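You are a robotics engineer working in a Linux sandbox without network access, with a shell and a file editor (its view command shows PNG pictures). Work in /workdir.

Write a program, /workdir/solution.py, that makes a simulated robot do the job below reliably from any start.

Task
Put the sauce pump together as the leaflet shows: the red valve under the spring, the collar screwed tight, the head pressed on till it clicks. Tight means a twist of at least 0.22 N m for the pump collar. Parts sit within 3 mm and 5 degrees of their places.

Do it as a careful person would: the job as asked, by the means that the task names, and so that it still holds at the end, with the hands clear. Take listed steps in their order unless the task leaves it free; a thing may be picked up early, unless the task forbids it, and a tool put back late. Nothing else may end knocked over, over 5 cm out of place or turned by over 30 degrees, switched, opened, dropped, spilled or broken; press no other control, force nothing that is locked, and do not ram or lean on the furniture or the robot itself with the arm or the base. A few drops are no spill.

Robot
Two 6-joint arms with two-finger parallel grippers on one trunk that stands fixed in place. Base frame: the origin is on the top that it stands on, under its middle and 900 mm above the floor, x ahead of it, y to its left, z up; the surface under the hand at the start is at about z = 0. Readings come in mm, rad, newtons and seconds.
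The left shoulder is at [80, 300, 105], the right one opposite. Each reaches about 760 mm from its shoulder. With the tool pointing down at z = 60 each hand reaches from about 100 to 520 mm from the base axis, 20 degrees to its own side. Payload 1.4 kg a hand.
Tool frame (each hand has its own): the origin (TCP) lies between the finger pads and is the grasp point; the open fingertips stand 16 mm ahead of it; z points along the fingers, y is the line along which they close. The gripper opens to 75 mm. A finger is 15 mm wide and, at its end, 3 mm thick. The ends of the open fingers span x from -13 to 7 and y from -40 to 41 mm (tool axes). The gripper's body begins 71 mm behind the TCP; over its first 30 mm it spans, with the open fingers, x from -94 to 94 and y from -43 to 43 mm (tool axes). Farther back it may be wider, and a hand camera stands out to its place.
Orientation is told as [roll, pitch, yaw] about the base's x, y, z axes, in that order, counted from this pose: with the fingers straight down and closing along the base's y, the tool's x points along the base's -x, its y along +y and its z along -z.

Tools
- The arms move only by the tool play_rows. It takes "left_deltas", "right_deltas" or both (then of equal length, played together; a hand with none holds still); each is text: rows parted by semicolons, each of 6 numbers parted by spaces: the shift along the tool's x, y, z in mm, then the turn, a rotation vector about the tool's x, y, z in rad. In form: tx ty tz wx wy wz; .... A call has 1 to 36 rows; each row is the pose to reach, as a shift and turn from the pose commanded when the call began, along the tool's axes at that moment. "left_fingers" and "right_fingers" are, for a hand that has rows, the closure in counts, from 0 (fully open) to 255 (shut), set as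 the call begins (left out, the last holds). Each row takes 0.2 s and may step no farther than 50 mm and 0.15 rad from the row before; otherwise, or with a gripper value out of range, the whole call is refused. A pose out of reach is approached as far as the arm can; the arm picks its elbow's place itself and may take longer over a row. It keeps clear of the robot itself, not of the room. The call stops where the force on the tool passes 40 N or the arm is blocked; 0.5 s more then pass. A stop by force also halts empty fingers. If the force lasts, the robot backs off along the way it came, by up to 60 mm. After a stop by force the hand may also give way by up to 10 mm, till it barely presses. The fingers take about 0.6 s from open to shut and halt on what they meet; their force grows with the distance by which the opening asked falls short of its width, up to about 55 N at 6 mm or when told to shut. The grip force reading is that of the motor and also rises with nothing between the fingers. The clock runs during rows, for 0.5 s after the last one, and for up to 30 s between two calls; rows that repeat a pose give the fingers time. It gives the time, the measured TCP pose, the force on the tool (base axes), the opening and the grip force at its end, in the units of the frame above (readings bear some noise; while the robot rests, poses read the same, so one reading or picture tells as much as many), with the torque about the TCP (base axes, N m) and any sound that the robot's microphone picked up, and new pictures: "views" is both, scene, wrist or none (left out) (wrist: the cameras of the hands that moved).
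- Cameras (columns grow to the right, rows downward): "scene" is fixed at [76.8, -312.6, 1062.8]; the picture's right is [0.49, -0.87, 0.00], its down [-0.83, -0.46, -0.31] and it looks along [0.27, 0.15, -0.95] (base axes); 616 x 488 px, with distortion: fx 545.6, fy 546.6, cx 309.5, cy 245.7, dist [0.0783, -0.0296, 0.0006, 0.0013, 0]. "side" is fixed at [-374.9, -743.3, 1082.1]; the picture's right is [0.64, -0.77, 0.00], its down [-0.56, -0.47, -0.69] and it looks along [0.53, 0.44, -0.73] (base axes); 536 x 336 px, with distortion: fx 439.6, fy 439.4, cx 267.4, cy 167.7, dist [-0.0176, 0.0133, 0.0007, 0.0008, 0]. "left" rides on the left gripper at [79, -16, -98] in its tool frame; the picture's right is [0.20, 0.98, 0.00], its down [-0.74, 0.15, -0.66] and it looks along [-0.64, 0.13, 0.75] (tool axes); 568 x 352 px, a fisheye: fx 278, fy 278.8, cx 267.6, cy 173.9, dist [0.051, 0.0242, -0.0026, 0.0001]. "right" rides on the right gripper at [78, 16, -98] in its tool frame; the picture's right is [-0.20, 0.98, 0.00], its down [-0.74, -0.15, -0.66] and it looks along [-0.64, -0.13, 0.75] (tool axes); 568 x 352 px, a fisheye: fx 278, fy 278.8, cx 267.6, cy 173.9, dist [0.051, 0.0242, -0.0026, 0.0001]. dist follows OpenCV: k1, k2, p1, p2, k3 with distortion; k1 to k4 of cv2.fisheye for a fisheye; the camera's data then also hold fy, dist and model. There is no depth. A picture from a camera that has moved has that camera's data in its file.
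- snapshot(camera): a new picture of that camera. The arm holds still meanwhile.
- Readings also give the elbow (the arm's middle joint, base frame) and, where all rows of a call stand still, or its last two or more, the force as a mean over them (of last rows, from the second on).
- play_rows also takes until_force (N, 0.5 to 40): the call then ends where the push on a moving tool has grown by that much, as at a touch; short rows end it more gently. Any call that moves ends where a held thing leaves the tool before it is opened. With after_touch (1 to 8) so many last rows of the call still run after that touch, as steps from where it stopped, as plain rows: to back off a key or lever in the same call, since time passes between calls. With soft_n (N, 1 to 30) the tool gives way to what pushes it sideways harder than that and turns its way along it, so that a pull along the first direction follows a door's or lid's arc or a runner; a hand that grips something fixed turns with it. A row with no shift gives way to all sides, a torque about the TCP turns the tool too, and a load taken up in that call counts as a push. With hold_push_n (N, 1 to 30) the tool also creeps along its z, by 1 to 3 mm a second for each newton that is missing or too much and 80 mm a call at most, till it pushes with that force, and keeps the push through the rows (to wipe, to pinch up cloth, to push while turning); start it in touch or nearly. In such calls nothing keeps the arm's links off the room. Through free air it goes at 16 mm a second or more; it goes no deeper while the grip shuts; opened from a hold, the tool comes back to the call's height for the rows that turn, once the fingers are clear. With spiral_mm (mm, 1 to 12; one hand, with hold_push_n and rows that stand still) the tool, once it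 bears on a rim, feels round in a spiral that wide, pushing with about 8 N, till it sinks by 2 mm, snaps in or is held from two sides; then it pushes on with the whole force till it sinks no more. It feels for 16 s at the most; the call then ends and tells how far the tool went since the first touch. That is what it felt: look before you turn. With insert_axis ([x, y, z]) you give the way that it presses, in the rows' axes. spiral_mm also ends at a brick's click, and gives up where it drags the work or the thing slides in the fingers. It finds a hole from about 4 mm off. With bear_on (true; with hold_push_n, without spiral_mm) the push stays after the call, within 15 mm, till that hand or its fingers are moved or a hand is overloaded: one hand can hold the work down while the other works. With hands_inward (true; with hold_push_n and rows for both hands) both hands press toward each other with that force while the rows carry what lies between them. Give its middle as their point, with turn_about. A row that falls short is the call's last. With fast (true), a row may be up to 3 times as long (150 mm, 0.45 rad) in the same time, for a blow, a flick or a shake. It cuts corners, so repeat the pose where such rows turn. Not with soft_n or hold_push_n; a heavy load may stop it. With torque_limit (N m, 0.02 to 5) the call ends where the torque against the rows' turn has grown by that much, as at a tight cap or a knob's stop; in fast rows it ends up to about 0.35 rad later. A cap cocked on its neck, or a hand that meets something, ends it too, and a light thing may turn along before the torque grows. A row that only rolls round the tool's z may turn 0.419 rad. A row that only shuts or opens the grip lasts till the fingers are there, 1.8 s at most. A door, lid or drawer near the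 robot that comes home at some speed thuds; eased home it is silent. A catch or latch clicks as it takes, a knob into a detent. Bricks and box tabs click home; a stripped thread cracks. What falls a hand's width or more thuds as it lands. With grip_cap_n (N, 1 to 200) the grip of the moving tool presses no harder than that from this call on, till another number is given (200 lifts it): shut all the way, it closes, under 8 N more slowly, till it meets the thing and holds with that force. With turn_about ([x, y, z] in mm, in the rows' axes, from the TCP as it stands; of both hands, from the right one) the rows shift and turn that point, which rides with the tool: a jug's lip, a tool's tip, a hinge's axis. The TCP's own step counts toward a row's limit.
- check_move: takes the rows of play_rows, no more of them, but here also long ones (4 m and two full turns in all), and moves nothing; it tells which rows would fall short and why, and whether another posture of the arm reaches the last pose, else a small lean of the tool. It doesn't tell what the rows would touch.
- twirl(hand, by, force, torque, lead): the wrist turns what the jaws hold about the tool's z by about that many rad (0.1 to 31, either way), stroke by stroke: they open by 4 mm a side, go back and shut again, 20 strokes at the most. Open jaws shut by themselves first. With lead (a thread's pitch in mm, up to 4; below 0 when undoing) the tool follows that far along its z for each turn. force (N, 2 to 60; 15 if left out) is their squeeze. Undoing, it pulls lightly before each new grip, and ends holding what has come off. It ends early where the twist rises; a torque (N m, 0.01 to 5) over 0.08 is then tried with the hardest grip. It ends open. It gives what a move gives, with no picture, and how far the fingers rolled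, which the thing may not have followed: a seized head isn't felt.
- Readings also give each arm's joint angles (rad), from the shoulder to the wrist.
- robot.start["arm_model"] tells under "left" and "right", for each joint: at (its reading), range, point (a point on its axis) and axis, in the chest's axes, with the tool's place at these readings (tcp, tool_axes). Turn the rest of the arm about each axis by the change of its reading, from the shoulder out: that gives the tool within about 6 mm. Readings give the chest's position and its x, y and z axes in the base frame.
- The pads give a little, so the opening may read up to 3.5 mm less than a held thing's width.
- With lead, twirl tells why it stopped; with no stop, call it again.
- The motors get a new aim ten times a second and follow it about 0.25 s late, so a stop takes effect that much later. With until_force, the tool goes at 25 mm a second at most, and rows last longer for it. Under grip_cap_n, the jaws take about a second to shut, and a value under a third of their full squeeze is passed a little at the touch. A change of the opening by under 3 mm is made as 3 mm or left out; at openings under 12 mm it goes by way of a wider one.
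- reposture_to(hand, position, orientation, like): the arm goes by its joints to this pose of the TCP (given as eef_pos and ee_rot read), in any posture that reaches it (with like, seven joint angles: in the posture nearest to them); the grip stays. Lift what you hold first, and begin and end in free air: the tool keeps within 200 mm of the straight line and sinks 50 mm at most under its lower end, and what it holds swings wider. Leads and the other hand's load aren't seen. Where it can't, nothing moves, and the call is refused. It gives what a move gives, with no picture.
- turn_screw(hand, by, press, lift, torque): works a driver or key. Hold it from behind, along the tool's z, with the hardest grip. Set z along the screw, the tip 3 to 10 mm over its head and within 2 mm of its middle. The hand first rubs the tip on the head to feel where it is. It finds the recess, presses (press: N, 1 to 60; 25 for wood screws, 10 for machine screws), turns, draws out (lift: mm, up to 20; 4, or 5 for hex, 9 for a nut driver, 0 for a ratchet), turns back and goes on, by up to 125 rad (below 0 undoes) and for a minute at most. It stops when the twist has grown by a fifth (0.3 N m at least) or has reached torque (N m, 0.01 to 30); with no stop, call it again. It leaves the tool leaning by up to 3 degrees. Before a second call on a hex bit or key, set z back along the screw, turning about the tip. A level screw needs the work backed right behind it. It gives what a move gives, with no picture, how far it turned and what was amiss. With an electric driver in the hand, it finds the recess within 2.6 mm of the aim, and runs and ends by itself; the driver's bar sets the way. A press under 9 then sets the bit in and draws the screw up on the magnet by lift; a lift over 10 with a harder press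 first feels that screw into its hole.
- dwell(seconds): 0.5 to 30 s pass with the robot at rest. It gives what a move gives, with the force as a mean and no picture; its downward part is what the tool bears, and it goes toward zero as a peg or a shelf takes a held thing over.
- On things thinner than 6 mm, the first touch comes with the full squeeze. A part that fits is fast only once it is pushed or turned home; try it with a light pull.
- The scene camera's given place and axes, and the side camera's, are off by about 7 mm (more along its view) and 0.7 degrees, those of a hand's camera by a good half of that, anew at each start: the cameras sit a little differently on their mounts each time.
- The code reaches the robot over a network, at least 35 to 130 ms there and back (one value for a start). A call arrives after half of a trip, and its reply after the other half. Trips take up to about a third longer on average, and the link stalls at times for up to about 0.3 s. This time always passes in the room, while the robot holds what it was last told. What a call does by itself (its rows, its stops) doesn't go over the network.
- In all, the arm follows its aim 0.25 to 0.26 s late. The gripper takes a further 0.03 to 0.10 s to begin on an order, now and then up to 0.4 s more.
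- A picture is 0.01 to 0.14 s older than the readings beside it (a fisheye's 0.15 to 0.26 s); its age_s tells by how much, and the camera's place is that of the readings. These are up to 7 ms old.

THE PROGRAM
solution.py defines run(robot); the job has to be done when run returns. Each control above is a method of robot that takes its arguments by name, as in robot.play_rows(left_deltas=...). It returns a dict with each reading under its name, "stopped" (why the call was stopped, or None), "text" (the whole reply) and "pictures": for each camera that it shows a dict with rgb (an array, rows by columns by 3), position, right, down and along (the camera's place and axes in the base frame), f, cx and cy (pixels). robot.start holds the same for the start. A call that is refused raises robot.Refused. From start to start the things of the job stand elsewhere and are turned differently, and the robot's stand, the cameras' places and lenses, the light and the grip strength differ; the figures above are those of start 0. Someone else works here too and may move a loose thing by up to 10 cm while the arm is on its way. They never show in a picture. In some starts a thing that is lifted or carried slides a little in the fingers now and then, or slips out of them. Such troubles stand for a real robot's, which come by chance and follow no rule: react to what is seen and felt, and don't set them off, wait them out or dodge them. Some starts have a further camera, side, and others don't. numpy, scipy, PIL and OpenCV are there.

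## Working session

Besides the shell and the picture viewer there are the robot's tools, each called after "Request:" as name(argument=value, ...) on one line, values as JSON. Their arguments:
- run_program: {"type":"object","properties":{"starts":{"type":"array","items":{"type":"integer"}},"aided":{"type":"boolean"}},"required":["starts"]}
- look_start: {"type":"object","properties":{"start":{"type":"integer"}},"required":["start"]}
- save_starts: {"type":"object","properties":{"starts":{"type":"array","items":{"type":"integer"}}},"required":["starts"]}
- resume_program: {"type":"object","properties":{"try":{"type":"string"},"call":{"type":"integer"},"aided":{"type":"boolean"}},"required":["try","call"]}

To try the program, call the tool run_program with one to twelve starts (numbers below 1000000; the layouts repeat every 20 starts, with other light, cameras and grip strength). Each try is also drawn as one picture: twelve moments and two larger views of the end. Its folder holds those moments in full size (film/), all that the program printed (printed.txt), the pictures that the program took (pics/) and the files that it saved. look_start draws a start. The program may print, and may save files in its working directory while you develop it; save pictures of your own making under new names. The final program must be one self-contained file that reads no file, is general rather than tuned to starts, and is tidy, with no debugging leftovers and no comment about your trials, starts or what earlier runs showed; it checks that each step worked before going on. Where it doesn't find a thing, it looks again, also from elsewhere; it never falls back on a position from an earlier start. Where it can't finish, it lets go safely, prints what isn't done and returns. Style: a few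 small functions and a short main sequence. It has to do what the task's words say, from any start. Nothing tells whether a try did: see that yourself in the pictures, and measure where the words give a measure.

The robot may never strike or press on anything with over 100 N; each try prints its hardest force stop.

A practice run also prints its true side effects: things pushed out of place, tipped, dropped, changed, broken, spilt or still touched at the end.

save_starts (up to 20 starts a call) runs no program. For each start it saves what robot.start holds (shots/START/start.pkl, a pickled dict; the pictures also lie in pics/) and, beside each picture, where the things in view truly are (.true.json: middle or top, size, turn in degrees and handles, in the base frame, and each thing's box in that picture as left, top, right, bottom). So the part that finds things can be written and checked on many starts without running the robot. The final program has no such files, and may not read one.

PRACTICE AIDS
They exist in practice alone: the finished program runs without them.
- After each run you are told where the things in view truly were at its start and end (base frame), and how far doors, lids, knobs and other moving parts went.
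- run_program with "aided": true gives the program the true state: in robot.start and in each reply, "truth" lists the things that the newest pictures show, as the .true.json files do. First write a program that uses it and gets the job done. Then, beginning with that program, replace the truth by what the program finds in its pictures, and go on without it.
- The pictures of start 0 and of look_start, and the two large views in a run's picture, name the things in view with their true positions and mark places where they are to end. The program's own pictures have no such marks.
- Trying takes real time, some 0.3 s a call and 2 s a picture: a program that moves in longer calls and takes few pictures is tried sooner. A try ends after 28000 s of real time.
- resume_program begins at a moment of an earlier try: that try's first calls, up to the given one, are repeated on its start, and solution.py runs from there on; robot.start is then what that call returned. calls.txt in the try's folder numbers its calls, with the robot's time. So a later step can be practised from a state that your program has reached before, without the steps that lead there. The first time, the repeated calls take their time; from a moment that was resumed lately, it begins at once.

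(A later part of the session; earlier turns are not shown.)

```bash
cd /workdir; cat src/f_job.py; cat exp.py; cat solution.py; cat dev.py; cat ed.py
```

```text
# ---------------------------------------------------------------- the work top

def parked(arm):
    return solve_joints(arm.side, tool_pose([60, 560 * arm.side, 240], 90 * DEG * arm.side, 25 * DEG))


class Bench:
    """What is known of the work top and of the pump so far, and ways to learn more."""

    def __init__(self, robot):
        self.rig, self.parts = Rig(robot), pump_parts()
        self.arms, self.crock = list(self.rig.arms.values()), self.parts["crock"]
        self.board, self.views, self.fixtures, self.fitted = None, [], [], []

    def covers(self, *without):
        return [part for part in self.parts.values() if part.pose is not None and part not in without]

    def things(self, *without):
        """All that the arms keep clear of; while a part is missing, it may stand anywhere."""
        missing = [part.length for part in self.parts.values() if part.pose is None]
        unknown = [Thing("unknown", [box((-230, 200), (-400, 400), (0, max(missing) + 18))], self.board.pose)] if missing else []
        known = [replace(part, berth=0.5) if part in self.fitted else part for part in self.covers(*without)]
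        return self.fixtures + unknown + known

    def obstacles(self, arm):
        other = self.rig.other(arm)
        upper_arm = Thing("upper arm", UPPER_ARM_SOLIDS, other.model.links(other.joints())[0])
        return self.things(arm.load) + limbs(other, other.joints(), other.opening()) + [upper_arm]

    def travel(self, arm, joints, **options):
        arm.swing(*route(arm, joints, self.obstacles(arm)), **options)

    def park(self, *arms):
        for arm in arms:
            if abs(arm.joints() - parked(arm)).max() > 0.1:
                self.travel(arm, parked(arm), opening=75)

    def look(self, camera):
        self.views.append(self.rig.look(camera))
        return self.views[-1]

    def take_post(self, arm, target, down, near, side=None):
        """Sets the arm's camera on the target, as nearly as may be that many degrees above it, that near, and on that side."""
        joints, eyes = lookouts(arm, target, near + np.array([0, 35, 80, 140]))
        lines, obstacles = unit(eyes - target), self.obstacles(arm)
        costs = abs(np.arcsin(lines[:, 2]) / DEG - down) / 15 + norm(eyes - target, axis=1) / 70 + abs(joints[:, 5]) / 4
        if side is not None:
            costs += 2.5 * norm(unit(lines[:, :2]) - unit(side[:2]), axis=1)
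        for cover in obstacles:
            costs += 5 * cover.hides(target, eyes) * (cover.distance(target[None]) > 6)
        joints = joints[np.argsort(costs)]
        for begin in range(0, len(joints), 60):
            clear = clearance(limbs(arm, joints[begin:begin + 60], 75), obstacles, 26.0) > 25
            if clear.any():
                self.travel(arm, joints[begin + clear.argmax()], opening=75)
                return True
        return False

    def look_round(self, target, down=45, near=190):
        """Takes two near pictures of a place, from the left and from the right."""
        for side in (1, -1):
            arm = self.arms[int(target[1] + 170 * side < 0)]
            self.park(self.rig.other(arm))
            if self.take_post(arm, target, down, near, side * Y - 0.8 * X):
                self.look(arm.name)

    def calibrate(self):
        for arm in self.arms:
            heading = -arm.side * arm.joints()[0]
            raised = tool_pose(place(shift([60, 300 * arm.side, 240]) @ turn(Z, heading) @ shift(280 * X)), heading, 25 * DEG)
            arm.swing(solve_joints(arm.side, raised), parked(arm), opening=75)
        self.board = find_board(self.look("scene"))
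        for arm in self.arms:
            looks = np.array(LOOKS) * [1, arm.side, 1, arm.side * DEG, DEG, arm.side * DEG]
            stops = solve_joints(arm.side, tool_pose(looks[:, :3], *looks[:, 3:].T))
            for joints in stops:
                arm.swing(joints)
                self.look(arm.name)
            arm.swing(stops[0], parked(arm))
        calibrate(self.rig, self.views, self.board)
        balance_colours(self.rig, self.views, self.board)
        self.fixtures = fixtures(self.board)

    def scan(self, down=55):
        """Takes pictures of the whole board from above."""
        self.park(*self.arms)
        self.look("scene")
        spots = place(self.board.pose @ shift(np.outer([270, 90, -90, -270], Y)))
        for arm in self.arms:
            for spot in spots[::arm.side]:
                if arm.side * spot[1] > -200 and self.take_post(arm, spot, down, 290):
                    self.look(arm.name)
            self.park(arm)

    def locate(self, part, hints=()):
        """Finds a part in the pictures so far; while they leave doubt, looks nearer and from elsewhere."""
        part.pose = None
        for attempt, sure in enumerate((0.38, 0.32, 0.3, 0.27, 0.24)):
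            found = find(self.views, part, self.board, self.covers())
            if len(hints):
                pose, score = find_near(self.views, part, hints, self.covers() + [self.board])
                found = best_first([(pose, 1.3 * score)] + [other for other in found if norm(place(other[0] - pose)) > 25])
            if found and found[0][1] > sure + 0.5 * max([score - 0.25 for _, score in found[1:]] + [0]):
                part.pose = found[0][0]
                return
            if attempt == 2 or not found:
                self.scan(35 + 8 * attempt)
            for pose, _ in found[:1 + (attempt > 0)]:
                self.look_round(place(pose @ shift(part.middle)), 55 - 6 * attempt)
        raise Trouble(f"the {part.name} is nowhere to be seen")

    def find_label(self):
        """Turns the crock's frame so that its x points to the label."""
        for _ in range(4):
            shares = label_shares(self.views, self.crock, self.covers(self.crock))
            guesses = np.where(np.isnan(shares), 0.33, shares)
            if np.sort(guesses)[-1] > np.sort(guesses)[-2] + 0.15:
                self.crock.pose, self.rig.up = self.crock.pose @ turn(Z, guesses.argmax() * 90 * DEG), self.crock.pose[:3, 2]
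                return
            for side in np.argsort(-guesses)[:2]:
                face = self.crock.pose @ turn(Z, side * 90 * DEG) @ shift([65, 0, 45])
                arm = self.arms[int(face[1, 3] + 400 * face[1, 0] < 0)]
                self.park(self.rig.other(arm))
                if self.take_post(arm, place(face), 35, 220, face[:3, 0]):
                    self.look(arm.name)
        raise Trouble("the crock's label is not to be seen")

    def survey(self):
        self.calibrate()
        self.scan()
        self.parts["plunger"].pose = self.board.pose @ shift(PLUNGER_SOCKET)
        for name in ("crock", "lid", "barrel", "collar", "head", "first ring", "second ring", "valve", "spring"):
            self.locate(self.parts[name])
        self.find_label()

    def find_again(self, part):
        """Looks how a part has come to lie that was just set down."""
        self.views.clear()
        self.look_round(place(part.pose @ shift(part.middle)), 55)
        self.locate(part, [part.pose])

    def survey_again(self, handled):
        """Takes new pictures, and looks for the part that was handled last and for all that is no longer where it was."""
        hidden, hints = handled.name in SUNK and handled.pose is not None and self.on_pump(handled), []
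        if not hidden:
            hints, handled.pose = [handled.pose] * (handled.pose is not None), None
        self.views.clear()
        self.scan()
        if self.fitted:
            self.find_pump()
        for part in self.covers(*self.fitted, handled, *[self.crock] * bool(self.fitted)):
            pose, score = refit(self.views, part, part.pose, self.board, self.covers(part))
            part.pose = None if score < 0.15 else pose if score > 0.3 else part.pose
        if self.crock.pose is None:
            self.locate(self.crock)
            self.find_label()
        heights = np.arange(handled.mouth, handled.mouth - handled.length / 2 if handled.name in SUNK else handled.seat - 7, -8)
        for part in self.parts.values():
            if part.pose is None:
                self.locate(part, hints + list(self.crock.pose @ shift(heights[:, None] * Z)) if part is handled else [])

    def find_pump(self):
        """Follows the pump by its lid, in case that it was pushed."""
        lid = self.parts["lid"]
        self.look_round(place(lid.pose))
        near = best_views(self.views, place(lid.pose @ shift([30, 30, 12])), [], 6)
        pose, score = fit(near, lid, freedoms((8, 8, 1.5), 5 * Z), self.covers(lid))
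        if score < 0.15:
            raise Trouble("the pump is not where it was")
        self.move_pump(pose @ inv(lid.pose))

    def on_pump(self, part):
        local = inv(self.crock.pose) @ part.pose
        return norm(local[:2, 3]) < 7 and abs(local[2, 2]) > 0.95 and part.seat - 15 < self.height(part) < part.mouth - 2.5

    def height(self, part):
        """Of the part's lower end, counted from the crock's underside."""
        return min((inv(self.crock.pose) @ pose)[2, 3] for pose in same_poses(part, part.pose))

    def move_pump(self, move):
        for part in {self.crock, *self.fitted}:
            part.pose = move @ part.pose
# dev harness: logging, truth, dumps
import dev,traceback,copy
from dev import *
NAMES={'crock':'sauce crock','lid':'crock lid','barrel':'pump barrel','valve':'foot valve','spring':'return spring','plunger':'pump plunger','collar':'pump collar','head':'pump head'}
S=type('S',(),dict(spy=None,f=None,depth=0,n=0))
def log(*a):
    if S.f is None: S.f=open('log.txt','a')
    print('%4d'%(S.spy.n if S.spy else 0)+' '*S.depth,*['%.2f'%x if isinstance(x,(float,np.floating)) else np.array2string(x,precision=1) if isinstance(x,np.ndarray) else x for x in a],file=S.f,flush=True)
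class Spy:
    def __init__(s,robot): s.r=robot;s.start=robot.start;s.Refused=robot.Refused;s.truth={};s.n=0;s.note(robot.start);S.spy=s
    def note(s,r):
        rings=[t for t in r.get('truth') or [] if t['name']=='portion ring']
        if len(rings)==2: s.truth['rings']=rings
        for t in r.get('truth') or []: s.truth[t['name']]=t
        s.last=r
    def __getattr__(s,n):
        if n.startswith('__'): raise AttributeError(n)
        def f(**k):
            r=getattr(s.r,n)(**k);s.n+=1;s.note(r)
            if 'heard' in r['text']: log('HEARD',r['text'][r['text'].index('heard'):][:40].split('\n')[0],{k:v for k,v in r.items() if 'sound' in k or 'heard' in k})
            if r.get('stopped'): log('STOP',r['stopped'][:150])
            return r
        return f
def true_pose(part,t):
    h=max(S.corners[:,2].max() for S in part.solids);y=t['yaw']*DEG
    M=shift(t['centre'])@turn(Z,y-90*DEG*(part.name in('crock','head')))@shift(-h/2*Z)
    return M@shift(-24*X) if part.name=='head' else M
def centre(p,pose=None):
    h=max(S.corners[:,2].max() for S in p.solids);return place((p.pose if pose is None else pose)@shift(h/2*Z+24*X*(p.name=='head')))
def tr(p,pose=None):
    T=S.spy.truth
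    if 'ring' in p.name.split():
        L=[t for t in S.spy.last.get('truth') or [] if t['name']=='portion ring']+T.get('rings',[])
        return min(L[:2],key=lambda t:norm(centre(p,pose)-t['centre'])) if L else None
    return T.get(NAMES[p.name])
def vs(p,pose=None):
    pose=p.pose if pose is None else pose
    if pose is None: return 'none'
    t=tr(p,pose);c=centre(p,pose)
    return '%s t%.0f y%.0f'%(c.round(),tilt(pose)/DEG,wrap(yaw(pose)+np.pi/2)/DEG)+(' err %s T t%.0f y%.0f'%((c-t['centre']).round(1),t['tilt'],t['yaw']) if t else '')
def rel(p):
    t=tr(p);c=S.spy.truth.get('sauce crock')
    if not t or not c: return ''
    h=max(S.corners[:,2].max() for S in p.solids);d=np.subtract(t['centre'],c['centre'])+[0,0,50-h/2]
    if p.name=='head': d=d-turn(Z,(t['yaw']-90)*DEG)[:3,0]*24
    return 'TRUE %s t%.0f dy%.0f'%(d.round(),t['tilt'],wrap(t['yaw']-c['yaw'],90 if p.name=='lid' else 360))
def slim(v): return dict({k:x for k,x in v.__dict__.items() if k!='linear'},maps={})
def vdump(views,name='views.pkl'): pickle.dump([slim(v) for v in views],open(name,'wb'))
def mkview(d):
    v=View(d['camera'],d['picture'],d['pose'],d['joints'],d['hands'],d.get('balance',np.ones(3)));v.__dict__.update(d);return v
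def vload(name): return [mkview(d) for d in pickle.load(open(name,'rb'))]
def dump(b,name,views=True,**k):
    st=dict(models={n:(a.drawn_mount,a.model.error,a.slack,a.lead,a.load and a.load.name,a.hold) for n,a in b.rig.arms.items()},scene=b.rig.scene_error,balance=b.rig.balance,board=b.board.pose,poses={n:p.pose for n,p in b.parts.items()},fitted=[p.name for p in b.fitted],truth=S.spy.truth,n=S.spy.n,views=[slim(v) for v in b.views[-30:]] if views else [],**k)
    pickle.dump(st,open(name,'wb'))
def restore(b,name):
    st=pickle.load(open(name,'rb'))
    for n,a in b.rig.arms.items():
        a.drawn_mount,e,a.slack,a.lead,l,a.hold=st['models'][n];a.model=ArmModel(a.side,a.drawn_mount,e);a.load=l and b.parts[l]
    b.rig.scene_error=st['scene'];b.rig.balance=st['balance'];b.board=Thing('board',BOARD,st['board']);b.fixtures=fixtures(b.board)
    for n,p in st['poses'].items(): b.parts[n].pose=p
    b.fitted=[b.parts[n] for n in st['fitted']];b.views=[mkview(d) for d in st['views']];return st
def resume(robot,path):
    spy=Spy(robot);spy.start=dict(robot.start,pictures=pickle.load(open('/workdir/shots/0/start.pkl','rb'))['pictures'])
    b=Bench(spy);st=restore(b,'/workdir/runs/'+path);spy.n=st['n'];spy.truth=dict(st['truth'],**spy.truth);return b
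def oops():
    t=traceback.format_exc().strip().split('\n');m=('OOPS',[l.strip().split('/')[-1].replace('.py", line','').replace(', in','') for l in t if l.strip().startswith('File') and 'exp.py' not in l][-5:],t[-1]);print(*m);log(*m)
def overlay(v,things,centre,half,size=330,covers=()):
    c=np.array(centre,float);d=c-place(v.pose);r=unit(np.cross(d,Z));u=unit(np.cross(r,d))
    a,b=np.meshgrid(np.linspace(-half,half,size),np.linspace(half,-half,size))
    im=cv2.remap(v.picture['rgb'][:,:,::-1],v.project(c+a[...,None]*r+b[...,None]*u).astype(np.float32),None,cv2.INTER_CUBIC)
    for t,col in zip(things,((0,255,0),(0,0,255),(255,0,255),(0,255,255))):
        for _,loc,_,_ in t.outline(place(v.pose)):
            P=apply(t.pose,loc);P=P[shown(v,P,list(covers)+[o for o in things if o is not t])]-place(v.pose);P=P*((d@d)/(P@d))[:,None]-d
            for x,y in zip(P@r,P@u): cv2.circle(im,(int(round((x/half+1)*(size-1)/2)),int(round((1-y/half)*(size-1)/2))),1,col,-1)
    return im
def hook(owner,name,after=None,before=None):
    fn=getattr(owner,name,None)
    if fn is None: return
    def g(*a,**k):
        if before: before(*a,**k)
        S.depth+=1
        try: r=fn(*a,**k)
        finally: S.depth-=1
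        if after:
            try: after(r,*a,**k)
            except Exception: log('hook failed',name,traceback.format_exc()[-300:])
        return r
    setattr(owner,name,g)
def limit(n):
    S.count=getattr(S,'count',0)+(n=='free_hands')
    if S.count>getattr(S,'most',4): raise KeyboardInterrupt('too many troubles')
def trace():
    G=[];F=[]
    hook(dev,'glimpse',lambda r,v,t,p,c,*a,**k:G.append((v,t,r,p,c)))
    hook(dev,'fit',lambda r,V,t,*a,**k:F.__setitem__(slice(None),[r[1]]))
    def show(b,V,part,t,m,half): cv2.imwrite('s%04d_%s.jpg'%(S.spy.n,part.name.replace(' ','')),mont([overlay(v,[part,t],m,half,300,b.covers(part,t)) for v in V],2))
    def sight_(r,b,arm,gate,**k):
        part=arm.load;t=b.parts[gate.target];h=gate.other;c=place(t.pose@shift(h*Z));V=S.V;show(b,V,part,t,c+5*Z,80 if part.name=='lid' else 42);p=shift(gate.own*Z)
        log('sight',t.name,S.sc,'%.2f/%.2f'%(G[-2][2][1],G[-1][2][1]),'at',offset(b,part,gate),'t%.1f'%(tilt(part.pose)/DEG),'y%.1f'%(yaw(inv(b.crock.pose)@part.pose)/DEG) if part.turns<24 else '','dp',place(part.pose@p)-place(S.pre['poses'][part.name]@p),'dt',c-place(S.pre['poses'][t.name]@shift(h*Z)),rel(part),'tt%.1f'%(tilt(t.pose)/DEG)+rel(t)[4:] if t.name=='plunger' else '')
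    def inspect_(r,b,arm,part):
        t=b.parts['collar' if b.parts['collar'] in b.fitted else 'lid'];show(b,S.V,part,t,(place(t.pose)+place(part.pose@shift(part.length*Z)))/2,75);L=inv(b.crock.pose)@part.pose
        log('INSPECT',S.sc,'%.2f'%F[0],place(L),'t%.1f y%.1f'%(tilt(L)/DEG,yaw(L)/DEG),rel(part))
    def presight(b,arm,gate,**k): S.pre=dict(poses={n:p.pose for n,p in b.parts.items()},hold=arm.hold,fitted=[p.name for p in b.fitted],part=(arm.load or gate).name,gate=arm.load and arm.load.gates.index(gate),k=k);S.b=b
    hook(dev,'sight',sight_,presight);hook(dev,'inspect',inspect_,presight)
    hook(dev,'sight_part',lambda r,V,*a:(setattr(S,'V',V),setattr(S,'sc','%.2f'%F[0]+'!'*(r is None))),lambda *a:pickle.dump(dict(S.pre,views=[slim(v) for v in S.b.views[-2:]]),open('s%04d.pkl'%S.spy.n,'wb')))
    def appr(r,b,arm,tool,t,c,p):
        v,t,(m,sc),p,c=G[-1];cv2.imwrite('s%04d_app.jpg'%S.spy.n,overlay(v,[t.at(m)],place(t.pose@shift(p)),60,300,c));log('approach',arm.name,t.name,sc,place(r))
    hook(dev,'approach',appr)
    for n in('bring','press','push_again','free_hands','set_down'): hook(dev,n,before=lambda b,*a,n=n:(log(n.upper()),limit(n),n in('press','push_again') and dump(b,'b%04d_%s.pkl'%(S.spy.n,n),False)))
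    hook(Bench,'survey_again',before=lambda b,p:(log('SURVEY'),setattr(S,'pre2',{n:q.pose for n,q in b.parts.items()})))
    hook(Bench,'locate',before=lambda b,p,hints=():S.spy.n>150 and dump(b,'l%04d_%s.pkl'%(S.spy.n,p.name.replace(' ','')),hints=hints,pre=getattr(S,'pre2',0)))
    hook(dev,'refit',lambda r,V,p,*a:S.depth<3 and S.spy.n>150 and log('refit',p.name,r[1]))
    hook(dev,'screw_tight',before=lambda b,p:dump(b,'b%04d_screw.pkl'%S.spy.n,False))
    def twist(r,rig,c,**k):
        if 'torque_limit' in k:
            a=rig.arms['left' if 'left_deltas' in k else 'right'];log('twist',a.reading('torque').round(2).tolist(),'yaw %.0f z %.1f'%(yaw(a.pose())/DEG,a.at(PINCH)[2]),a.reading('ft_force'))
    hook(Rig,'call',twist)
    hook(dev,'enter',lambda r,*a:log('ENTER',r))
    hook(Arm,'wiggle',lambda r,a,p,rad:log('wiggle',rad,a.at(p)-S.p,a.reading('ft_force')),lambda a,p,*k:setattr(S,'p',a.at(p)))
    hook(dev,'plan_carry',lambda r,b,p:log('plan',p.name,r[1],r[0].arm.name,'score',r[0].score,'lean %.0f h %.0f end t%.0f'%(np.arccos(-r[0].tool[2,2])/DEG,place(r[0].tool@shift(PINCH))[2],tilt(r[0].end)/DEG),vs(p)))
    hook(dev,'close_on',lambda r,arm,t,w:log('closed',arm.opening(),w))
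    hook(dev,'mount',before=lambda b,p,*a:(dump(b,'b%04d_%s.pkl'%(S.spy.n,p.name.replace(' ',''))),log('MOUNT',p.name,'cpu %.0f'%time.process_time())))
    hook(dev,'insert',before=lambda b,a,e:dump(b,'b%04d_insert.pkl'%S.spy.n,False,spin=e))
    hook(Arm,'lower',lambda r,arm,goal,point,force,*a:log('lower f%.0f left %.1f maxF %.0f'%(force,r,S.F),arm.reading('ft_force'),'off',(place(arm.pose()@shift(point))-place(goal@shift(point)))[:2]),lambda *a:setattr(S,'F',0))
    hook(Arm,'push',lambda r,a:setattr(S,'F',max(getattr(S,'F',0),r)))
    hook(Bench,'locate',lambda r,b,p,*a:log('located',p.name,vs(p)))
    hook(dev,'find',lambda r,V,p,*a:log('find',p.name,[(place(q)[:2].round().tolist(),round(float(s),2)) for q,s in r[:3]]))
    hook(Bench,'find_label',lambda r,b:log('label',vs(b.crock)))
    hook(dev,'label_shares',lambda r,*a:log('shares',(r*10).round()))
    hook(dev,'screw_tight',lambda r,b,p:log('screwed',r.reading('torque')))
    init=Trouble.__init__;Trouble.__init__=lambda s,m:(init(s,m),log('TROUBLE',m))[0]
def verdict(b):
    for c in('scene','left','right'): b.rig.look(c)
    if S.spy.truth: log('END',*['%s %s;'%(n,rel(p)[5:]) for n,p in b.parts.items() if p.pose is not None and n!='crock'])
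import sys;sys.path.insert(0,'/workdir')
from exp import *
def run(robot):
    b=Bench(Spy(robot));trace()
    try:
        b.survey()
        for p in list(b.parts.values())[1:]: dev.mount(b,p)
        b.park(*b.arms)
    except BaseException: oops()
    verdict(b)
# development helpers: loads src modules into one namespace
os_=__import__("os");os_.environ.update(OMP_NUM_THREADS="1",OPENBLAS_NUM_THREADS="1")
import glob,pickle,os,sys,time
import numpy as np
np.set_printoptions(precision=2,suppress=True,linewidth=170)
for _f in sorted(glob.glob('/workdir/src/*.py')):
    exec(compile(open(_f).read(),_f,'exec'),globals())
from mont import mont
import __main__
class Fake:
    class Refused(Exception): pass
    def __init__(s,start): s.start=start
    def snapshot(s,camera): return s.next
def replay(L,pick=lambda r:True):
    f=Fake(L[0]);rig=Rig(f);V=[]
    for r in L[1:]:
        if 'left_eef_pos' in r:
            rig.reply=r
            for a in rig.arms.values(): a.update()
        for k in r.get('pictures',{}):
            if k!='side' and pick(r): f.next=r;v=rig.look(k);v.tag=r.get('tag');v.truth=r.get('truth');V.append(v)
    return rig,V
def rectify(v,centre,half=(30,30),k=7,up=Z):
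    centre=np.array(centre,float);d=centre-place(v.pose);r=unit(np.cross(d,up))
    a,b=np.meshgrid(np.arange(-half[0]*k,half[0]*k)/k,-np.arange(-half[1]*k,half[1]*k)/k)
    px=v.project(centre+a[...,None]*r+b[...,None]*up).astype(np.float32)
    im=cv2.remap(v.picture['rgb'][:,:,::-1],px,None,cv2.INTER_CUBIC)
    for i in range(-half[0]//5*5,half[0]+1,5):
        for j in range(-half[1]//5*5,half[1]+1,5):
            cv2.circle(im,((i+half[0])*k,(half[1]-j)*k),2 if i==0 or j==0 else 1,(0,255,0),-1)
    cv2.putText(im,'el%.0f d%.0f z%.0f'%(np.degrees(np.arcsin(-unit(d)[2])),norm(d),centre[2]),(2,12),0,.45,(255,255,255));return im
def edit(p,*pairs):
    s=open(p).read()
    for a,b in pairs:
        assert a in s,(p,a);s=s.replace(a,b)
    open(p,'w').write(s)
def cut(p,a,b,new):
    s=open(p).read();i=s.index(a);j=s.index(b,i) if b else len(s);open(p,'w').write(s[:i]+new+s[j:])
```

```bash
cd /workdir/runs; ls -d 039*; wc -l 039*/log.txt; grep -v "find \|refit\|shares\|located" 039_start101/log.txt | cut -c1-190 | sed -n 1,175p
```

```text
039_start100
039_start101
039_start102
039_start103
039_start104
039_start105
039_start106
039_start107
039_start112
039_start113
039_start118
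039_start119
   23 039_start100/log.txt
  262 039_start101/log.txt
   51 039_start102/log.txt
   34 039_start103/log.txt
   24 039_start104/log.txt
  313 039_start105/log.txt
   35 039_start106/log.txt
  164 039_start107/log.txt
   39 039_start112/log.txt
   72 039_start113/log.txt
   89 039_start118/log.txt
   23 039_start119/log.txt
 1129 total
  81 label [312. -68.  63.] t0 y-90 err [2.2 1.7 0.5] T t0 y-90
  81 MOUNT lid cpu 177
  81  BRING
  81   plan lid True right score 13.68 lean 25 h 23 end t0 [279. 114.  26.] t0 y94 err [2.  0.9 1.5] T t0 y-86
  83   approach right lid 0.64 [ 0.5 -0.3  0.8]
  88   closed 34.80 36.00
  93    sight crock 0.43 0.48/0.30 at [ 4.3 -1.2 15.6] t0.8 y179.9 dp [-1.6  0.6 -0.2] dt [0. 0. 0.] TRUE [ -5.   2. 115.] t1 dy0 
  98    sight crock 0.49 0.50/0.46 at [-0.2  0.6  4.1] t0.3 y-180.0 dp [ 0.  -0.2 -0.1] dt [0. 0. 0.] TRUE [  0.   1. 103.] t1 dy0 
 101    sight crock 0.49 0.51/0.47 at [-0.4 -0.1  5.1] t0.4 y180.0 dp [-0.1  0.   0.2] dt [0. 0. 0.] TRUE [  0.   1. 104.] t1 dy0 
 110     lower f7 left 0.5 maxF 8 [-1.8 -1.7 -0.3] off [-0.4  0.2]
 112     sight crock 0.49 0.53/0.43 at [-0.5  0.9 -5.8] t0.7 y180.0 dp [-0.1  0.1 -0.3] dt [0. 0. 0.] TRUE [ 0.  0. 94.] t0 dy0 
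 112    ENTER True
 118   lower f8 left 12.0 maxF 10 [0.3 3.1 5.3] off [ 0.2 -0.4]
 123   INSPECT 0.52 0.52 [-0.5 -0.3 95.1] t0.3 y-179.4 TRUE [ 0.  0. 94.] t0 dy0
 123 MOUNT barrel cpu 180
 123  BRING
 123   plan barrel True left score 11.01 lean 45 h 95 end t0 [455. 191.  59.] t0 y90 err [ 1.6  1.3 -0.5] T t0 y104
 127   approach left barrel 0.49 [ 0.8 -1.2 -0.4]
 133   closed 33.80 35.00
 138    sight lid 0.34 0.64/0.51 at [ 1.2  0.5 13.3] t1.3  dp [ 0.7  1.4 -1.7] dt [ 2.   1.  -1.3] TRUE [ -2.  -1. 133.] t1 dy149 
 143    sight lid 0.36 0.62/0.52 at [0.4 2.2 7.4] t0.7  dp [ 0.5 -1.1 -1.6] dt [ 0.8  1.4 -4.3] TRUE [  1.   1. 125.] t1 dy151 
 153    sight lid 0.37 0.60/0.52 at [-1.2 -1.8  3.3] t0.2  dp [ 0.2  1.2 -0.3] dt [-0.5 -0.1  1.4] TRUE [  0.   3. 122.] t1 dy151 
 160    sight lid 0.36 0.61/0.52 at [-0.8 -0.8  5.2] t0.8  dp [-0.3 -0.6  0.5] dt [-1.2 -1.9  1.3] TRUE [  0.   3. 124.] t1 dy151 
 172     lower f7 left 12.2 maxF 7 [ 0.2 -0.8  0.1] off [ 0.7 -0.8]
 173     wiggle 3 [-1.1 -1.9 -2.7] [ 0.   0.7 -1.9]
 190     lower f7 left 3.4 maxF 8 [ 0.5  1.  -1.8] off [1.5 0.9]
 196     lower f13 left -2.0 maxF 9 [-1.2 -0.1  2.6] off [-0.2  0.4]
 198     sight lid 0.39 0.45/0.23 at [ -1.7  -3.1 -15.9] t1.4  dp [0.3 1.6 0. ] dt [0. 0. 0.] TRUE [  0.   1. 105.] t0 dy149 
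 198    ENTER True
 224     TROUBLE play_rows was refused: row 1 steps farther than a row can; nothing moved
 224  FREE_HANDS
 226  SURVEY
 271  PRESS
 273   approach right lid 0.52 [1.8 3.3 1.5]
 292   lower f24 left 8.4 maxF 25 [-3.7 -2.1  9.9] off [-3.8 -1.5]
 297   INSPECT 0.54 0.39 [ 1.3  0.1 33.3] t1.6 y-0.0 TRUE [ 0.  1. 34.] t0 dy148
 297 MOUNT valve cpu 231
 297  BRING
 297   plan valve True left score 10.88 lean 35 h 17 end t0 [324. 204.  21.] t0 y90 err [0.7 1.5 0.8] T t0 y2
 300   approach left valve 0.62 [-0.3 -1.6  0.9]
 303   closed 19.00 21.00
 308    sight barrel 0.58 0.41/0.34 at [ 0.8 -0.8 14.6] t1.2  dp [ 0.4 -0.8 -0.3] dt [ 0.7 -1.5  0.8] TRUE [  0.   1. 144.] t1 dy65 
 312    sight barrel 0.52 0.44/0.32 at [0.6 0.5 4.6] t1.6  dp [ 0.1 -0.2 -0.2] dt [1.2 0.4 0.1] TRUE [  0.  -1. 134.] t1 dy64 
 315    sight barrel 0.53 0.44/0.34 at [ 0.  -0.2  5.5] t1.2  dp [ 0.  -0.1 -0.2] dt [-0.3 -0.2 -0.2] TRUE [  1.   0. 135.] t2 dy64 
 324     lower f7 left 5.3 maxF 8 [-2.5  2.3 -1.6] off [ 0.8 -0.7]
 325     wiggle 3 [-1.8 -1.3 -0.3] [0.8 1.7 5.3]
 331     lower f7 left 4.9 maxF 10 [-1.7  0.2 -0.7] off [0.7 0.2]
 332     wiggle 5 [ 0.3  0.4 -0.4] [-0.6  1.3  2.4]
 337     lower f7 left 5.4 maxF 7 [-1.5  1.4 -2.3] off [2.1 1.2]
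 344     lower f16 left -2.1 maxF 17 [-1.5  2.   7.8] off [-2.6  0.5]
 346     sight barrel 0.27 0.23/0.00 at [ 1.1 -0.3 -9. ] t0.7  dp [-0.5  0.   0.1] dt [0. 0. 0.] TRUE [  1.   1. 123.] t4 dy64 
 346    ENTER True
 350   lower f16 left 2.6 maxF 17 [-0.5  3.2  8.5] off [ 0.2 -1. ]
 352 MOUNT spring cpu 234
 352  BRING
 352   plan spring True left score 8.70 lean 45 h 42 end t0 [411. -45.  35.] t0 y90 err [ 2.2  2.3 -0. ] T t0 y174
 355   approach left spring 0.55 [-0.4 -1.7  4.3]
 358   closed 18.70 20.00
 363    sight barrel 0.41 0.32/0.29 at [-3.   1.5 18.7] t1.1  dp [-0.3 -0.9  0.4] dt [-3.3  1.5  1.7] TRUE [  3.  -1. 147.] t1 dy-32 
 366    sight barrel 0.36 0.29/0.34 at [-1.6 -0.3 13.4] t1.3  dp [ 2.2 -0.8 -0.1] dt [ 0.6 -1.1 -0.4] TRUE [  0.   0. 141.] t1 dy-31 
 369    sight barrel 0.39 0.32/0.32 at [ 0.  -0.6 11.9] t1.6  dp [-0.2  0.  -0.6] dt [ 0.1 -0.2 -0.1] TRUE [ -1.   0. 140.] t1 dy-31 
 387       TROUBLE play_rows was refused: row 1 steps farther than a row can; nothing moved
 387  FREE_HANDS
 389  SURVEY
 412  PUSH_AGAIN
 414   approach right spring 0.37 [ 4.4 -4.5  1.1]
 417   closed 17.80 20.00
 423   lower f22 left 25.9 maxF 23 [-2.  -2.6  8.4] off [1.9 0.9]
 425  PUSH_AGAIN
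 427   approach right spring 0.39 [ 3.3 -3.2  1.5]
 430   closed 17.80 20.00
 436   lower f22 left 26.3 maxF 22 [-2.6 -2.2  7.7] off [-0.2 -0.3]
 438  PUSH_AGAIN
 440   approach right spring 0.44 [ 2.5 -4.8 -0.2]
 443   closed 17.80 20.00
 451   lower f22 left 26.7 maxF 25 [-3.2 -2.7  3.9] off [1.3 0.2]
 453  PUSH_AGAIN
 455   approach right spring 0.44 [ 2.4 -3.3  0.2]
 458   closed 17.80 20.00
 466   lower f22 left 27.1 maxF 24 [-1.6 -1.2 -0.4] off [1.3 2.5]
 468  BRING
 468   plan spring True right score 11.19 lean 25 h 42 end t0 [322. -66. 159.] t1 y-92 err [ 0.5 -0.9 -5.7] T t0 y-114
 470   approach right spring 0.44 [-0.2  1.3  1.4]
 474   closed 17.80 20.00
 479    sight barrel 0.35 0.18/0.14 at [ 2.   3.1 23.5] t0.8  dp [-0.7  0.3  0.3] dt [ 2.4  2.4 -2.7] TRUE [  2.  -1. 156.] t0 dy-22 
 487    sight barrel 0.34 0.27/0.31 at [-1.8 -2.6 10.2] t0.8  dp [-0.3 -0.5  0.3] dt [-2.1 -3.1  3. ] TRUE [  2.   3. 145.] t1 dy-21 
 491    sight barrel 0.40 0.19/0.15 at [ 3.5  1.7 15.8] t0.7  dp [0.8 0.7 1.6] dt [ 3.9  2.1 -1.1] TRUE [  0.   0. 148.] t1 dy-21 
 498    sight barrel 0.44 0.36/0.33 at [-2.6 -2.  15.1] t1.2  dp [0.8 0.4 3.4] dt [-2.1 -1.7 -0. ] TRUE [  3.   2. 145.] t1 dy-21 
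 504    sight barrel 0.48 0.24/0.33 at [-0.3  0.5 12.5] t1.5  dp [-0.1  0.1  0.3] dt [-0.5  0.4  1.5] TRUE [  1.  -1. 143.] t0 dy-21 
 516     lower f20 left 9.8 maxF 21 [-0.6 -1.6 -1.6] off [2.7 0.7]
 518     sight barrel 0.51 0.50/0.42 at [-2.4 -0.2 -0.3] t1.7  dp [ 0.5  0.7 -0.1] dt [0. 0. 0.] TRUE [  2.  -2. 130.] t2 dy-23 
 518    ENTER False
 522    sight barrel 0.52 0.25/0.34 at [-0.1  1.5  6.9] t0.5  dp [-0.2 -0.2  0.3] dt [-0.6  1.6 -1.2] TRUE [  0.  -2. 136.] t1 dy-21 
 527    sight barrel 0.50 0.21/0.27 at [0.4 0.5 2.9] t0.6  dp [-0.2 -0.2 -0.3] dt [0.6 0.3 1. ] TRUE [  0.   0. 133.] t1 dy-21 
 531     lower f7 left 8.3 maxF 8 [-0.4  1.3  6.5] off [ 0.2 -0.4]
 532     wiggle 3 [ 1.4  1.7 -0.6] [-2.3 -2.   1.9]
 536     lower f7 left 7.9 maxF 8 [-1.2 -1.1  0. ] off [1.2 0.1]
 537     wiggle 5 [-0.9  0.8 -1.2] [0.4 0.3 3.6]
 540     lower f7 left 7.0 maxF 7 [-0.4  0.1 -2.1] off [-1.7 -1.6]
 546     lower f20 left -2.3 maxF 12 [-0.2  1.2  6.7] off [-0.6 -1.2]
 548     sight barrel 0.34 0.27/0.24 at [  1.3   1.5 -12.3] t0.4  dp [ 0.2  0.1 -0. ] dt [0. 0. 0.] TRUE [  0.   0. 119.] t2 dy-21 
 548    ENTER True
 562   lower f22 left 3.0 maxF 27 [-0.2 -1.1  5.6] off [0.  1.1]
 564 MOUNT plunger cpu 244
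 564  BRING
 564   plan plunger True right score 14.12 lean 25 h 58 end t0 [ 412. -194.   59.] t0 y90 err [ 1.6  0.7 -0.5] T t0 y-90
 567   approach right plunger 0.27 [0.8 1.6 1.2]
 571   closed 10.60 12.00
 576    sight barrel 0.34 0.18/0.27 at [ 3.5  1.7 23. ] t0.3  dp [ 0.2 -0.   1.1] dt [ 2.1  0.1 -0.3] TRUE [ -3.   0. 152.] t0 dy-14 
 581    sight barrel 0.34 0.34/0.28 at [-0.9  0.2 17.6] t0.9  dp [-0.4 -0.5 -0.3] dt [-0.8  0.1  0.3] TRUE [  0.   1. 148.] t0 dy-15 
 584    sight barrel 0.34 0.28/0.26 at [-0.8  0.  17.7] t1.1  dp [0.1 0.  0.2] dt [-0.6  0.3 -0.4] TRUE [  1.   1. 148.] t0 dy-15 
 598     lower f30 left -4.5 maxF 21 [-2.6 -3.   7.9] off [1.3 0.7]
 600     sight barrel 0.26 0.21/0.21 at [ -1.8  -0.5 -14.6] t1.2  dp [ 0.3  0.2 -0.1] dt [0. 0. 0.] TRUE [  0.   0. 114.] t1 dy-15 
 600    ENTER True
 615   lower f33 left 11.6 maxF 38 [-2.7 -3.1 10.2] off [0.9 1.5]
 620   INSPECT 0.60 0.21 [ -0.5  -0.4 101.9] t1.3 y165.7 TRUE [  1.   1. 102.] t0 dy-14
 620 MOUNT collar cpu 247
 620  BRING
 620   plan collar True right score 13.75 lean 35 h 17 end t0 [ 296. -226.   25.] t0 y90 err [-0.3  0.9 -0.1] T t0 y14
 623   approach right collar 0.33 [-1.4  1.   1.4]
 627   closed 43.90 46.00
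 632    sight plunger 0.43 0.22/0.23 at [ 1.   2.  38.4] t0.3  dp [2.2 0.7 0.7] dt [2.9 1.4 0.6] TRUE [ -1.   0. 214.] t1 dy45 tt0.7 [  1.   1. 102.] t0 dy-14
 636    sight plunger 0.42 0.21/0.22 at [-0.4 -0.2  3.8] t0.1  dp [ 0.2  0.2 -0.2] dt [-0.2 -0.3  0.4] TRUE [  1.   1. 180.] t1 dy45 tt0.3 [  1.   1. 102.] t0 dy-14
 650     lower f7 left -0.6 maxF 2 [1.2 0.1 0.8] off [-0.6 -0.6]
 652     sight plunger 0.43 0.40/0.48 at [ -0.2   0.4 -20.7] t0.2  dp [ 0.2 -0.1 -0. ] dt [0. 0. 0.] TRUE [  1.   1. 156.] t1 dy45 tt0.3 [  1.   1. 102.] t0 dy-14
 652    ENTER True
 659    sight lid 0.43 0.45/0.49 at [-0.3 -0.   6. ] t0.8  dp [-0.  -0.2  0. ] dt [-0.1  0.3 -0.8] TRUE [ -1.   0. 135.] t1 dy45 
 665     lower f7 left -0.9 maxF 1 [1.  1.2 0.5] off [ 0.5 -0.5]
 667     sight lid 0.44 0.39/0.54 at [-0.4  0.1 -9.1] t0.2  dp [ 0.1  0.1 -0.2] dt [0. 0. 0.] TRUE [ -1.   1. 120.] t1 dy45 
 667    ENTER True
 670   lower f8 left 23.4 maxF 11 [ 0.3 -0.7  6.1] off [-0.9  0.7]
 675   INSPECT 0.51 0.42 [  0.2  -1.4 115.6] t1.0 y120.5 TRUE [  0.   0. 116.] t0 dy45
 678    approach right collar 0.42 [ 1.6 -0.6 -0.4]
 684    twist [0.08, 0.04, 0.06] yaw -113 z 139.5 [-1.  -0.8  4.5]
 685    twist [0.35, -0.18, 0.05] yaw -142 z 139.0 [-4.1 -2.7  4.3]
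 686    twist [0.23, 0.26, 0.07] yaw -172 z 138.5 [-4.3 -2.3  9.8]
 687    twist [0.45, 0.22, 0.05] yaw 158 z 138.4 [-2.4 -0.5  5.8]
 695    twist [0.09, 0.07, 0.03] yaw -113 z 139.7 [ 0.3 -0.5  3.8]
 696    twist [-0.02, 0.38, 0.09] yaw -143 z 139.1 [-2.  -3.   4.9]
 697    twist [0.43, -0.18, 0.02] yaw -173 z 139.2 [-2.9 -2.6  8.1]
 698    twist [0.58, 0.21, 0.06] yaw 157 z 138.9 [-1.3 -2.6  7.3]
 705    twist [0.26, 0.02, 0.09] yaw -113 z 140.1 [ 0.3 -0.8  4.5]
 706    twist [0.33, -0.28, 0.03] yaw -143 z 140.0 [-5.1 -4.   3.3]
 707    twist [0.51, -0.19, 0.05] yaw -173 z 139.7 [-4.7 -3.6  7.3]
 708    twist [0.5, 0.21, 0.06] yaw 157 z 139.7 [-1.5 -2.7  6.9]
 715    twist [-0.29, 0.41, 0.07] yaw -112 z 139.1 [1.9 1.9 5.9]
 716    twist [-0.16, 0.48, 0.04] yaw -142 z 139.3 [ 1.  -0.4  6.2]
 717    twist [0.44, 0.52, 0.04] yaw -172 z 138.5 [-1.3 -3.1  6.8]
 718    twist [0.51, 0.29, 0.02] yaw 158 z 138.1 [-1.  -1.6  8.3]
 726    twist [0.22, -0.14, 0.07] yaw -113 z 139.6 [-0.3 -0.1  2.7]
 727    twist [0.34, -0.19, 0.05] yaw -143 z 138.8 [-4.9 -3.4  5.4]
 728    twist [0.49, -0.23, 0.01] yaw -173 z 139.0 [-4.5 -2.9  7.6]
 729    twist [0.65, 0.12, 0.02] yaw 156 z 138.3 [-3.2 -2.7  9.4]
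 736    twist [0.18, -0.05, 0.07] yaw -113 z 139.7 [ 1.3 -0.1  3.9]
 737    twist [0.31, -0.24, 0.05] yaw -143 z 139.4 [-3.1 -3.4  3.3]
 738    twist [0.51, -0.07, 0.06] yaw -173 z 139.0 [-4.6 -4.   6.5]
 739    twist [0.61, 0.13, 0.05] yaw 157 z 138.7 [-2.2 -3.1  8.9]
 746    twist [0.0, 0.13, 0.04] yaw -113 z 139.3 [ 0.4 -0.5  4.1]
 747    twist [0.22, 0.18, 0.1] yaw -143 z 138.6 [-2.  -3.3  3.7]
 748    twist [0.45, -0.24, 0.02] yaw -173 z 138.6 [-3.7 -4.4  5.7]
 749    twist [0.54, 0.23, 0.06] yaw 157 z 138.4 [-2.4 -1.   7.4]
 756    twist [0.26, -0.11, 0.06] yaw -113 z 139.8 [-0.4 -2.5  3.3]
 757    twist [0.2, -0.23, 0.03] yaw -143 z 139.1 [-2.5 -1.4  2.8]
 758    twist [0.38, 0.29, 0.02] yaw -173 z 138.7 [-2.  -2.1  8.9]
 759    twist [0.61, 0.12, 0.01] yaw 157 z 138.2 [-3.2 -2.9  9. ]
 767    twist [-0.06, 0.23, 0.06] yaw -113 z 139.4 [1.8 0.7 0.8]
 768    twist [0.26, -0.08, 0.07] yaw -143 z 138.9 [-2.  -2.   1.6]
 769    twist [0.14, 0.26, 0.06] yaw -173 z 138.6 [-2.2 -3.3  6.8]
 770    twist [0.47, 0.24, 0.02] yaw 157 z 138.3 [-1.  -2.7  6.4]
 778     STOP stopped in row 5 (right hand): the torque grew by the amount asked; the commanded pose is now the measured one
 778    twist [0.14, 0.09, -0.19] yaw -100 z 141.0 [-1.7 -0.3 -0.5]
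 779     STOP stopped in row 3 (right hand): the torque grew by the amount asked; the commanded pose is now the measured one
 779    twist [0.13, 0.07, -0.2] yaw -102 z 141.9 [-1.2 -1.9  0. ]
 780     STOP stopped in row 3 (right hand): the torque grew by the amount asked; the commanded pose is now the measured one
 780    twist [0.16, 0.05, -0.23] yaw -106 z 141.8 [-2.2 -1.7 -0.8]
```

```bash
cd /workdir/runs; grep -v "find \|refit\|shares\|located" 039_start101/log.txt | cut -c1-190 | sed -n 176,215p; echo; grep -v "find \|refit\|shares\|located" 039_start102/log.txt | cut -c1-190; echo;  grep -v "find \|refit\|shares\|located" 039_start113/log.txt | cut -c1-190
```

```text
 781     STOP stopped in row 3 (right hand): the torque grew by the amount asked; the commanded pose is now the measured one
 781    twist [-0.13, 0.22, -0.23] yaw -109 z 141.4 [-0.9 -0.5  0.4]
 782     STOP stopped in row 3 (right hand): the torque grew by the amount asked; the commanded pose is now the measured one
 782    twist [-0.11, 0.21, -0.19] yaw -111 z 142.1 [-1.4  0.   0.1]
 783     STOP stopped in row 3 (right hand): the torque grew by the amount asked; the commanded pose is now the measured one
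 783    twist [-0.15, 0.27, -0.22] yaw -113 z 142.1 [-1.7 -0.4  0.1]
 784     STOP stopped in row 3 (right hand): the torque grew by the amount asked; the commanded pose is now the measured one
 784    twist [0.14, 0.07, -0.21] yaw -115 z 142.1 [-1.7 -2.3  0. ]
 785     STOP stopped in row 3 (right hand): the torque grew by the amount asked; the commanded pose is now the measured one
 785    twist [-0.07, 0.17, -0.13] yaw -118 z 142.3 [-1.2 -1.4 -0.8]
 786     STOP stopped in row 3 (right hand): the torque grew by the amount asked; the commanded pose is now the measured one
 786    twist [-0.12, 0.21, -0.19] yaw -122 z 142.0 [-1.6  0.   1.4]
 787     STOP stopped in row 3 (right hand): the torque grew by the amount asked; the commanded pose is now the measured one
 787    twist [0.03, 0.12, -0.16] yaw -123 z 142.0 [ 0.2 -0.3  0.2]
 788     STOP stopped in row 3 (right hand): the torque grew by the amount asked; the commanded pose is now the measured one
 788    twist [0.25, 0.07, -0.2] yaw -127 z 142.7 [0.9 0.  3.6]
 789     STOP stopped in row 3 (right hand): the torque grew by the amount asked; the commanded pose is now the measured one
 789    twist [0.23, 0.1, -0.18] yaw -129 z 142.9 [-0.1 -0.4  3.2]
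 790     STOP stopped in row 3 (right hand): the torque grew by the amount asked; the commanded pose is now the measured one
 790    twist [0.26, 0.08, -0.14] yaw -131 z 143.2 [0.4 0.5 2.2]
 791     STOP stopped in row 3 (right hand): the torque grew by the amount asked; the commanded pose is now the measured one
 791    twist [0.14, 0.01, -0.27] yaw -134 z 143.3 [0.5 0.7 1.2]
 792     STOP stopped in row 3 (right hand): the torque grew by the amount asked; the commanded pose is now the measured one
 792    twist [0.2, 0.03, -0.16] yaw -136 z 144.3 [1.2 0.6 1.5]
 793     STOP stopped in row 3 (right hand): the torque grew by the amount asked; the commanded pose is now the measured one
 793    twist [0.32, 0.04, 0.0] yaw -138 z 144.9 [ 0.7 -0.4  3.2]
 794     STOP stopped in row 3 (right hand): the torque grew by the amount asked; the commanded pose is now the measured one
 794    twist [0.34, 0.04, -0.02] yaw -140 z 145.8 [ 0.9 -0.3  3.7]
 795     STOP stopped in row 3 (right hand): the torque grew by the amount asked; the commanded pose is now the measured one
 795    twist [0.32, 0.04, -0.03] yaw -143 z 147.2 [ 1.5 -1.   2.8]
 796     STOP stopped in row 3 (right hand): the torque grew by the amount asked; the commanded pose is now the measured one
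 796    twist [0.31, 0.02, -0.05] yaw -146 z 148.3 [ 0.8 -1.   1.9]
 797     STOP stopped in row 3 (right hand): the torque grew by the amount asked; the commanded pose is now the measured one
 797    twist [0.1, -0.15, -0.21] yaw -150 z 150.1 [-0.1  0.5  3.8]
 798     STOP stopped in row 3 (right hand): the torque grew by the amount asked; the commanded pose is now the measured one
 798    twist [0.28, 0.04, -0.22] yaw -152 z 150.9 [ 0.7 -0.4  4.7]
 799    twist [0.31, 0.01, 0.17] yaw -154 z 151.7 [-1.6 -2.2  0.8]
 800     TROUBLE play_rows was refused: row 1 steps farther than a row can; nothing moved
 800  FREE_HANDS
 802  SURVEY

 246 label [238.   4.  65.] t0 y-17 err [1.9 0.4 3.4] T t0 y-17
 246 MOUNT lid cpu 316
 246  BRING
 246   plan lid True left score 13.41 lean 25 h 23 end t0 [216. 286.  28.] t0 y151 err [-1.2  1.1  3. ] T t0 y-119
 249   approach left lid 0.49 [-1.2  0.5 -1.1]
 253   closed 34.80 36.00
 258    sight crock 0.48 0.47/0.44 at [-4.   2.4 16. ] t0.7 y90.0 dp [1.7 2.7 0.9] dt [0. 0. 0.] TRUE [  0.   3. 116.] t1 dy-1 
 262    sight crock 0.46 0.46/0.42 at [-0.1 -0.3  5. ] t0.3 y90.3 dp [0.3 0.1 0.2] dt [0. 0. 0.] TRUE [ -3.   0. 104.] t1 dy0 
 268     lower f7 left -0.1 maxF 3 [-0.7  2.8  1.5] off [1.9 0.5]
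 270     sight crock 0.45 0.41/0.47 at [-0.8  1.  -5.9] t1.0 y89.1 dp [-0.5  0.1  0.2] dt [0. 0. 0.] TRUE [-1.  0. 94.] t0 dy-1 
 270    ENTER True
 274   lower f8 left 11.6 maxF 10 [1.8 1.9 7.6] off [-1.2 -0.3]
 279   INSPECT 0.54 0.54 [ 0.3  0.8 94.9] t0.6 y89.9 TRUE [-1.  0. 94.] t0 dy0
 279 MOUNT barrel cpu 318
 279  BRING

  57 label [309.  20.  62.] t0 y-90 err [2.1 0.7 0.2] T t0 y-90
  57 MOUNT lid cpu 126
  57  BRING
  57   plan lid True right score 13.71 lean 25 h 23 end t0 [195. 233.  26.] t12 y175 err [2.2 0.5 1.7] T t12 y-95
  59   approach right lid 0.50 [-0.7  0.4 -0.6]
  66   closed 35.50 36.00
  71    sight crock 0.41 0.40/0.36 at [-0.4 -0.5 16. ] t0.9 y-178.2 dp [ 0.4 -0.1 -0.5] dt [0. 0. 0.] TRUE [ -1.   1. 115.] t2 dy2 
  76    sight crock 0.44 0.44/0.45 at [-0.2  0.4  5. ] t0.2 y-179.9 dp [ 0.1 -0.   0. ] dt [0. 0. 0.] TRUE [ -1.   1. 104.] t1 dy1 
  85     lower f7 left 1.1 maxF 4 [0.6 0.7 0. ] off [0.2 0.1]
  87     sight crock 0.45 0.46/0.38 at [-1.2  0.  -5.5] t0.5 y-179.6 dp [ 0.3 -0.3 -0.6] dt [0. 0. 0.] TRUE [ 0.  1. 94.] t0 dy1 
  87    ENTER True
  91   lower f8 left 12.0 maxF 11 [-0.8 -3.3  1.9] off [-1.1  0.7]
  96   INSPECT 0.54 0.54 [-0.6 -0.3 92.7] t0.5 y-179.7 TRUE [ 0.  1. 94.] t0 dy0
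  96 MOUNT barrel cpu 140
  96  BRING
  96   plan barrel True left score 13.28 lean 25 h 95 end t0 [329. 194.  61.] t0 y90 err [2.3 1.  1. ] T t0 y126
 100   approach left barrel 0.63 [1.3 0.9 0.2]
 103   closed 33.60 35.00
 108    sight lid 0.42 0.60/0.55 at [ 2.1 -1.3 15.2] t0.6  dp [-2.6  0.9 -2.5] dt [-1.6 -0.6 -0.5] TRUE [ -4.   0. 135.] t0 dy-174 
 113    sight lid 0.41 0.57/0.54 at [ 0.4 -0.6  4.8] t0.2  dp [-0.4  0.5 -0.5] dt [-0.1  0.1 -0.2] TRUE [ -3.   0. 125.] t1 dy-175 
 127     lower f7 left -1.0 maxF 3 [ 0.6 -2.1  2.6] off [-0.4  0.1]
 127     lower f13 left -1.0 maxF 3 [ 0.6 -2.1  2.6] off [0. 0.]
 129     sight lid 0.42 0.45/0.36 at [  1.7  -0.6 -16.6] t0.5  dp [-0.8 -0.6 -1.6] dt [0. 0. 0.] TRUE [ -1.   1. 106.] t1 dy-173 
 129    ENTER True
 153     TROUBLE play_rows was refused: row 1 steps farther than a row can; nothing moved
 153  FREE_HANDS
 155  SURVEY
 250     TROUBLE the barrel is nowhere to be seen
 250  FREE_HANDS
 250  SURVEY
 271   TROUBLE the pump is not where it was
 271  FREE_HANDS
 271  SURVEY
 292   TROUBLE the pump is not where it was
 292  FREE_HANDS
 292  SURVEY
 313   TROUBLE the pump is not where it was
 313  FREE_HANDS
 313 OOPS ['File "solution 7 run', 'g_work 313 mount'] KeyboardInterrupt: too many troubles
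 316 END lid [ 24. -52.  38.] t90 dy0; valve [ 64. 318.  -6.] t0 dy86; spring [112. 176.  -6.] t0 dy162; collar [-105.   33.   -6.] t0 dy-129; first ring [-120.  -61.   -6.] t0 dy70; second 
```

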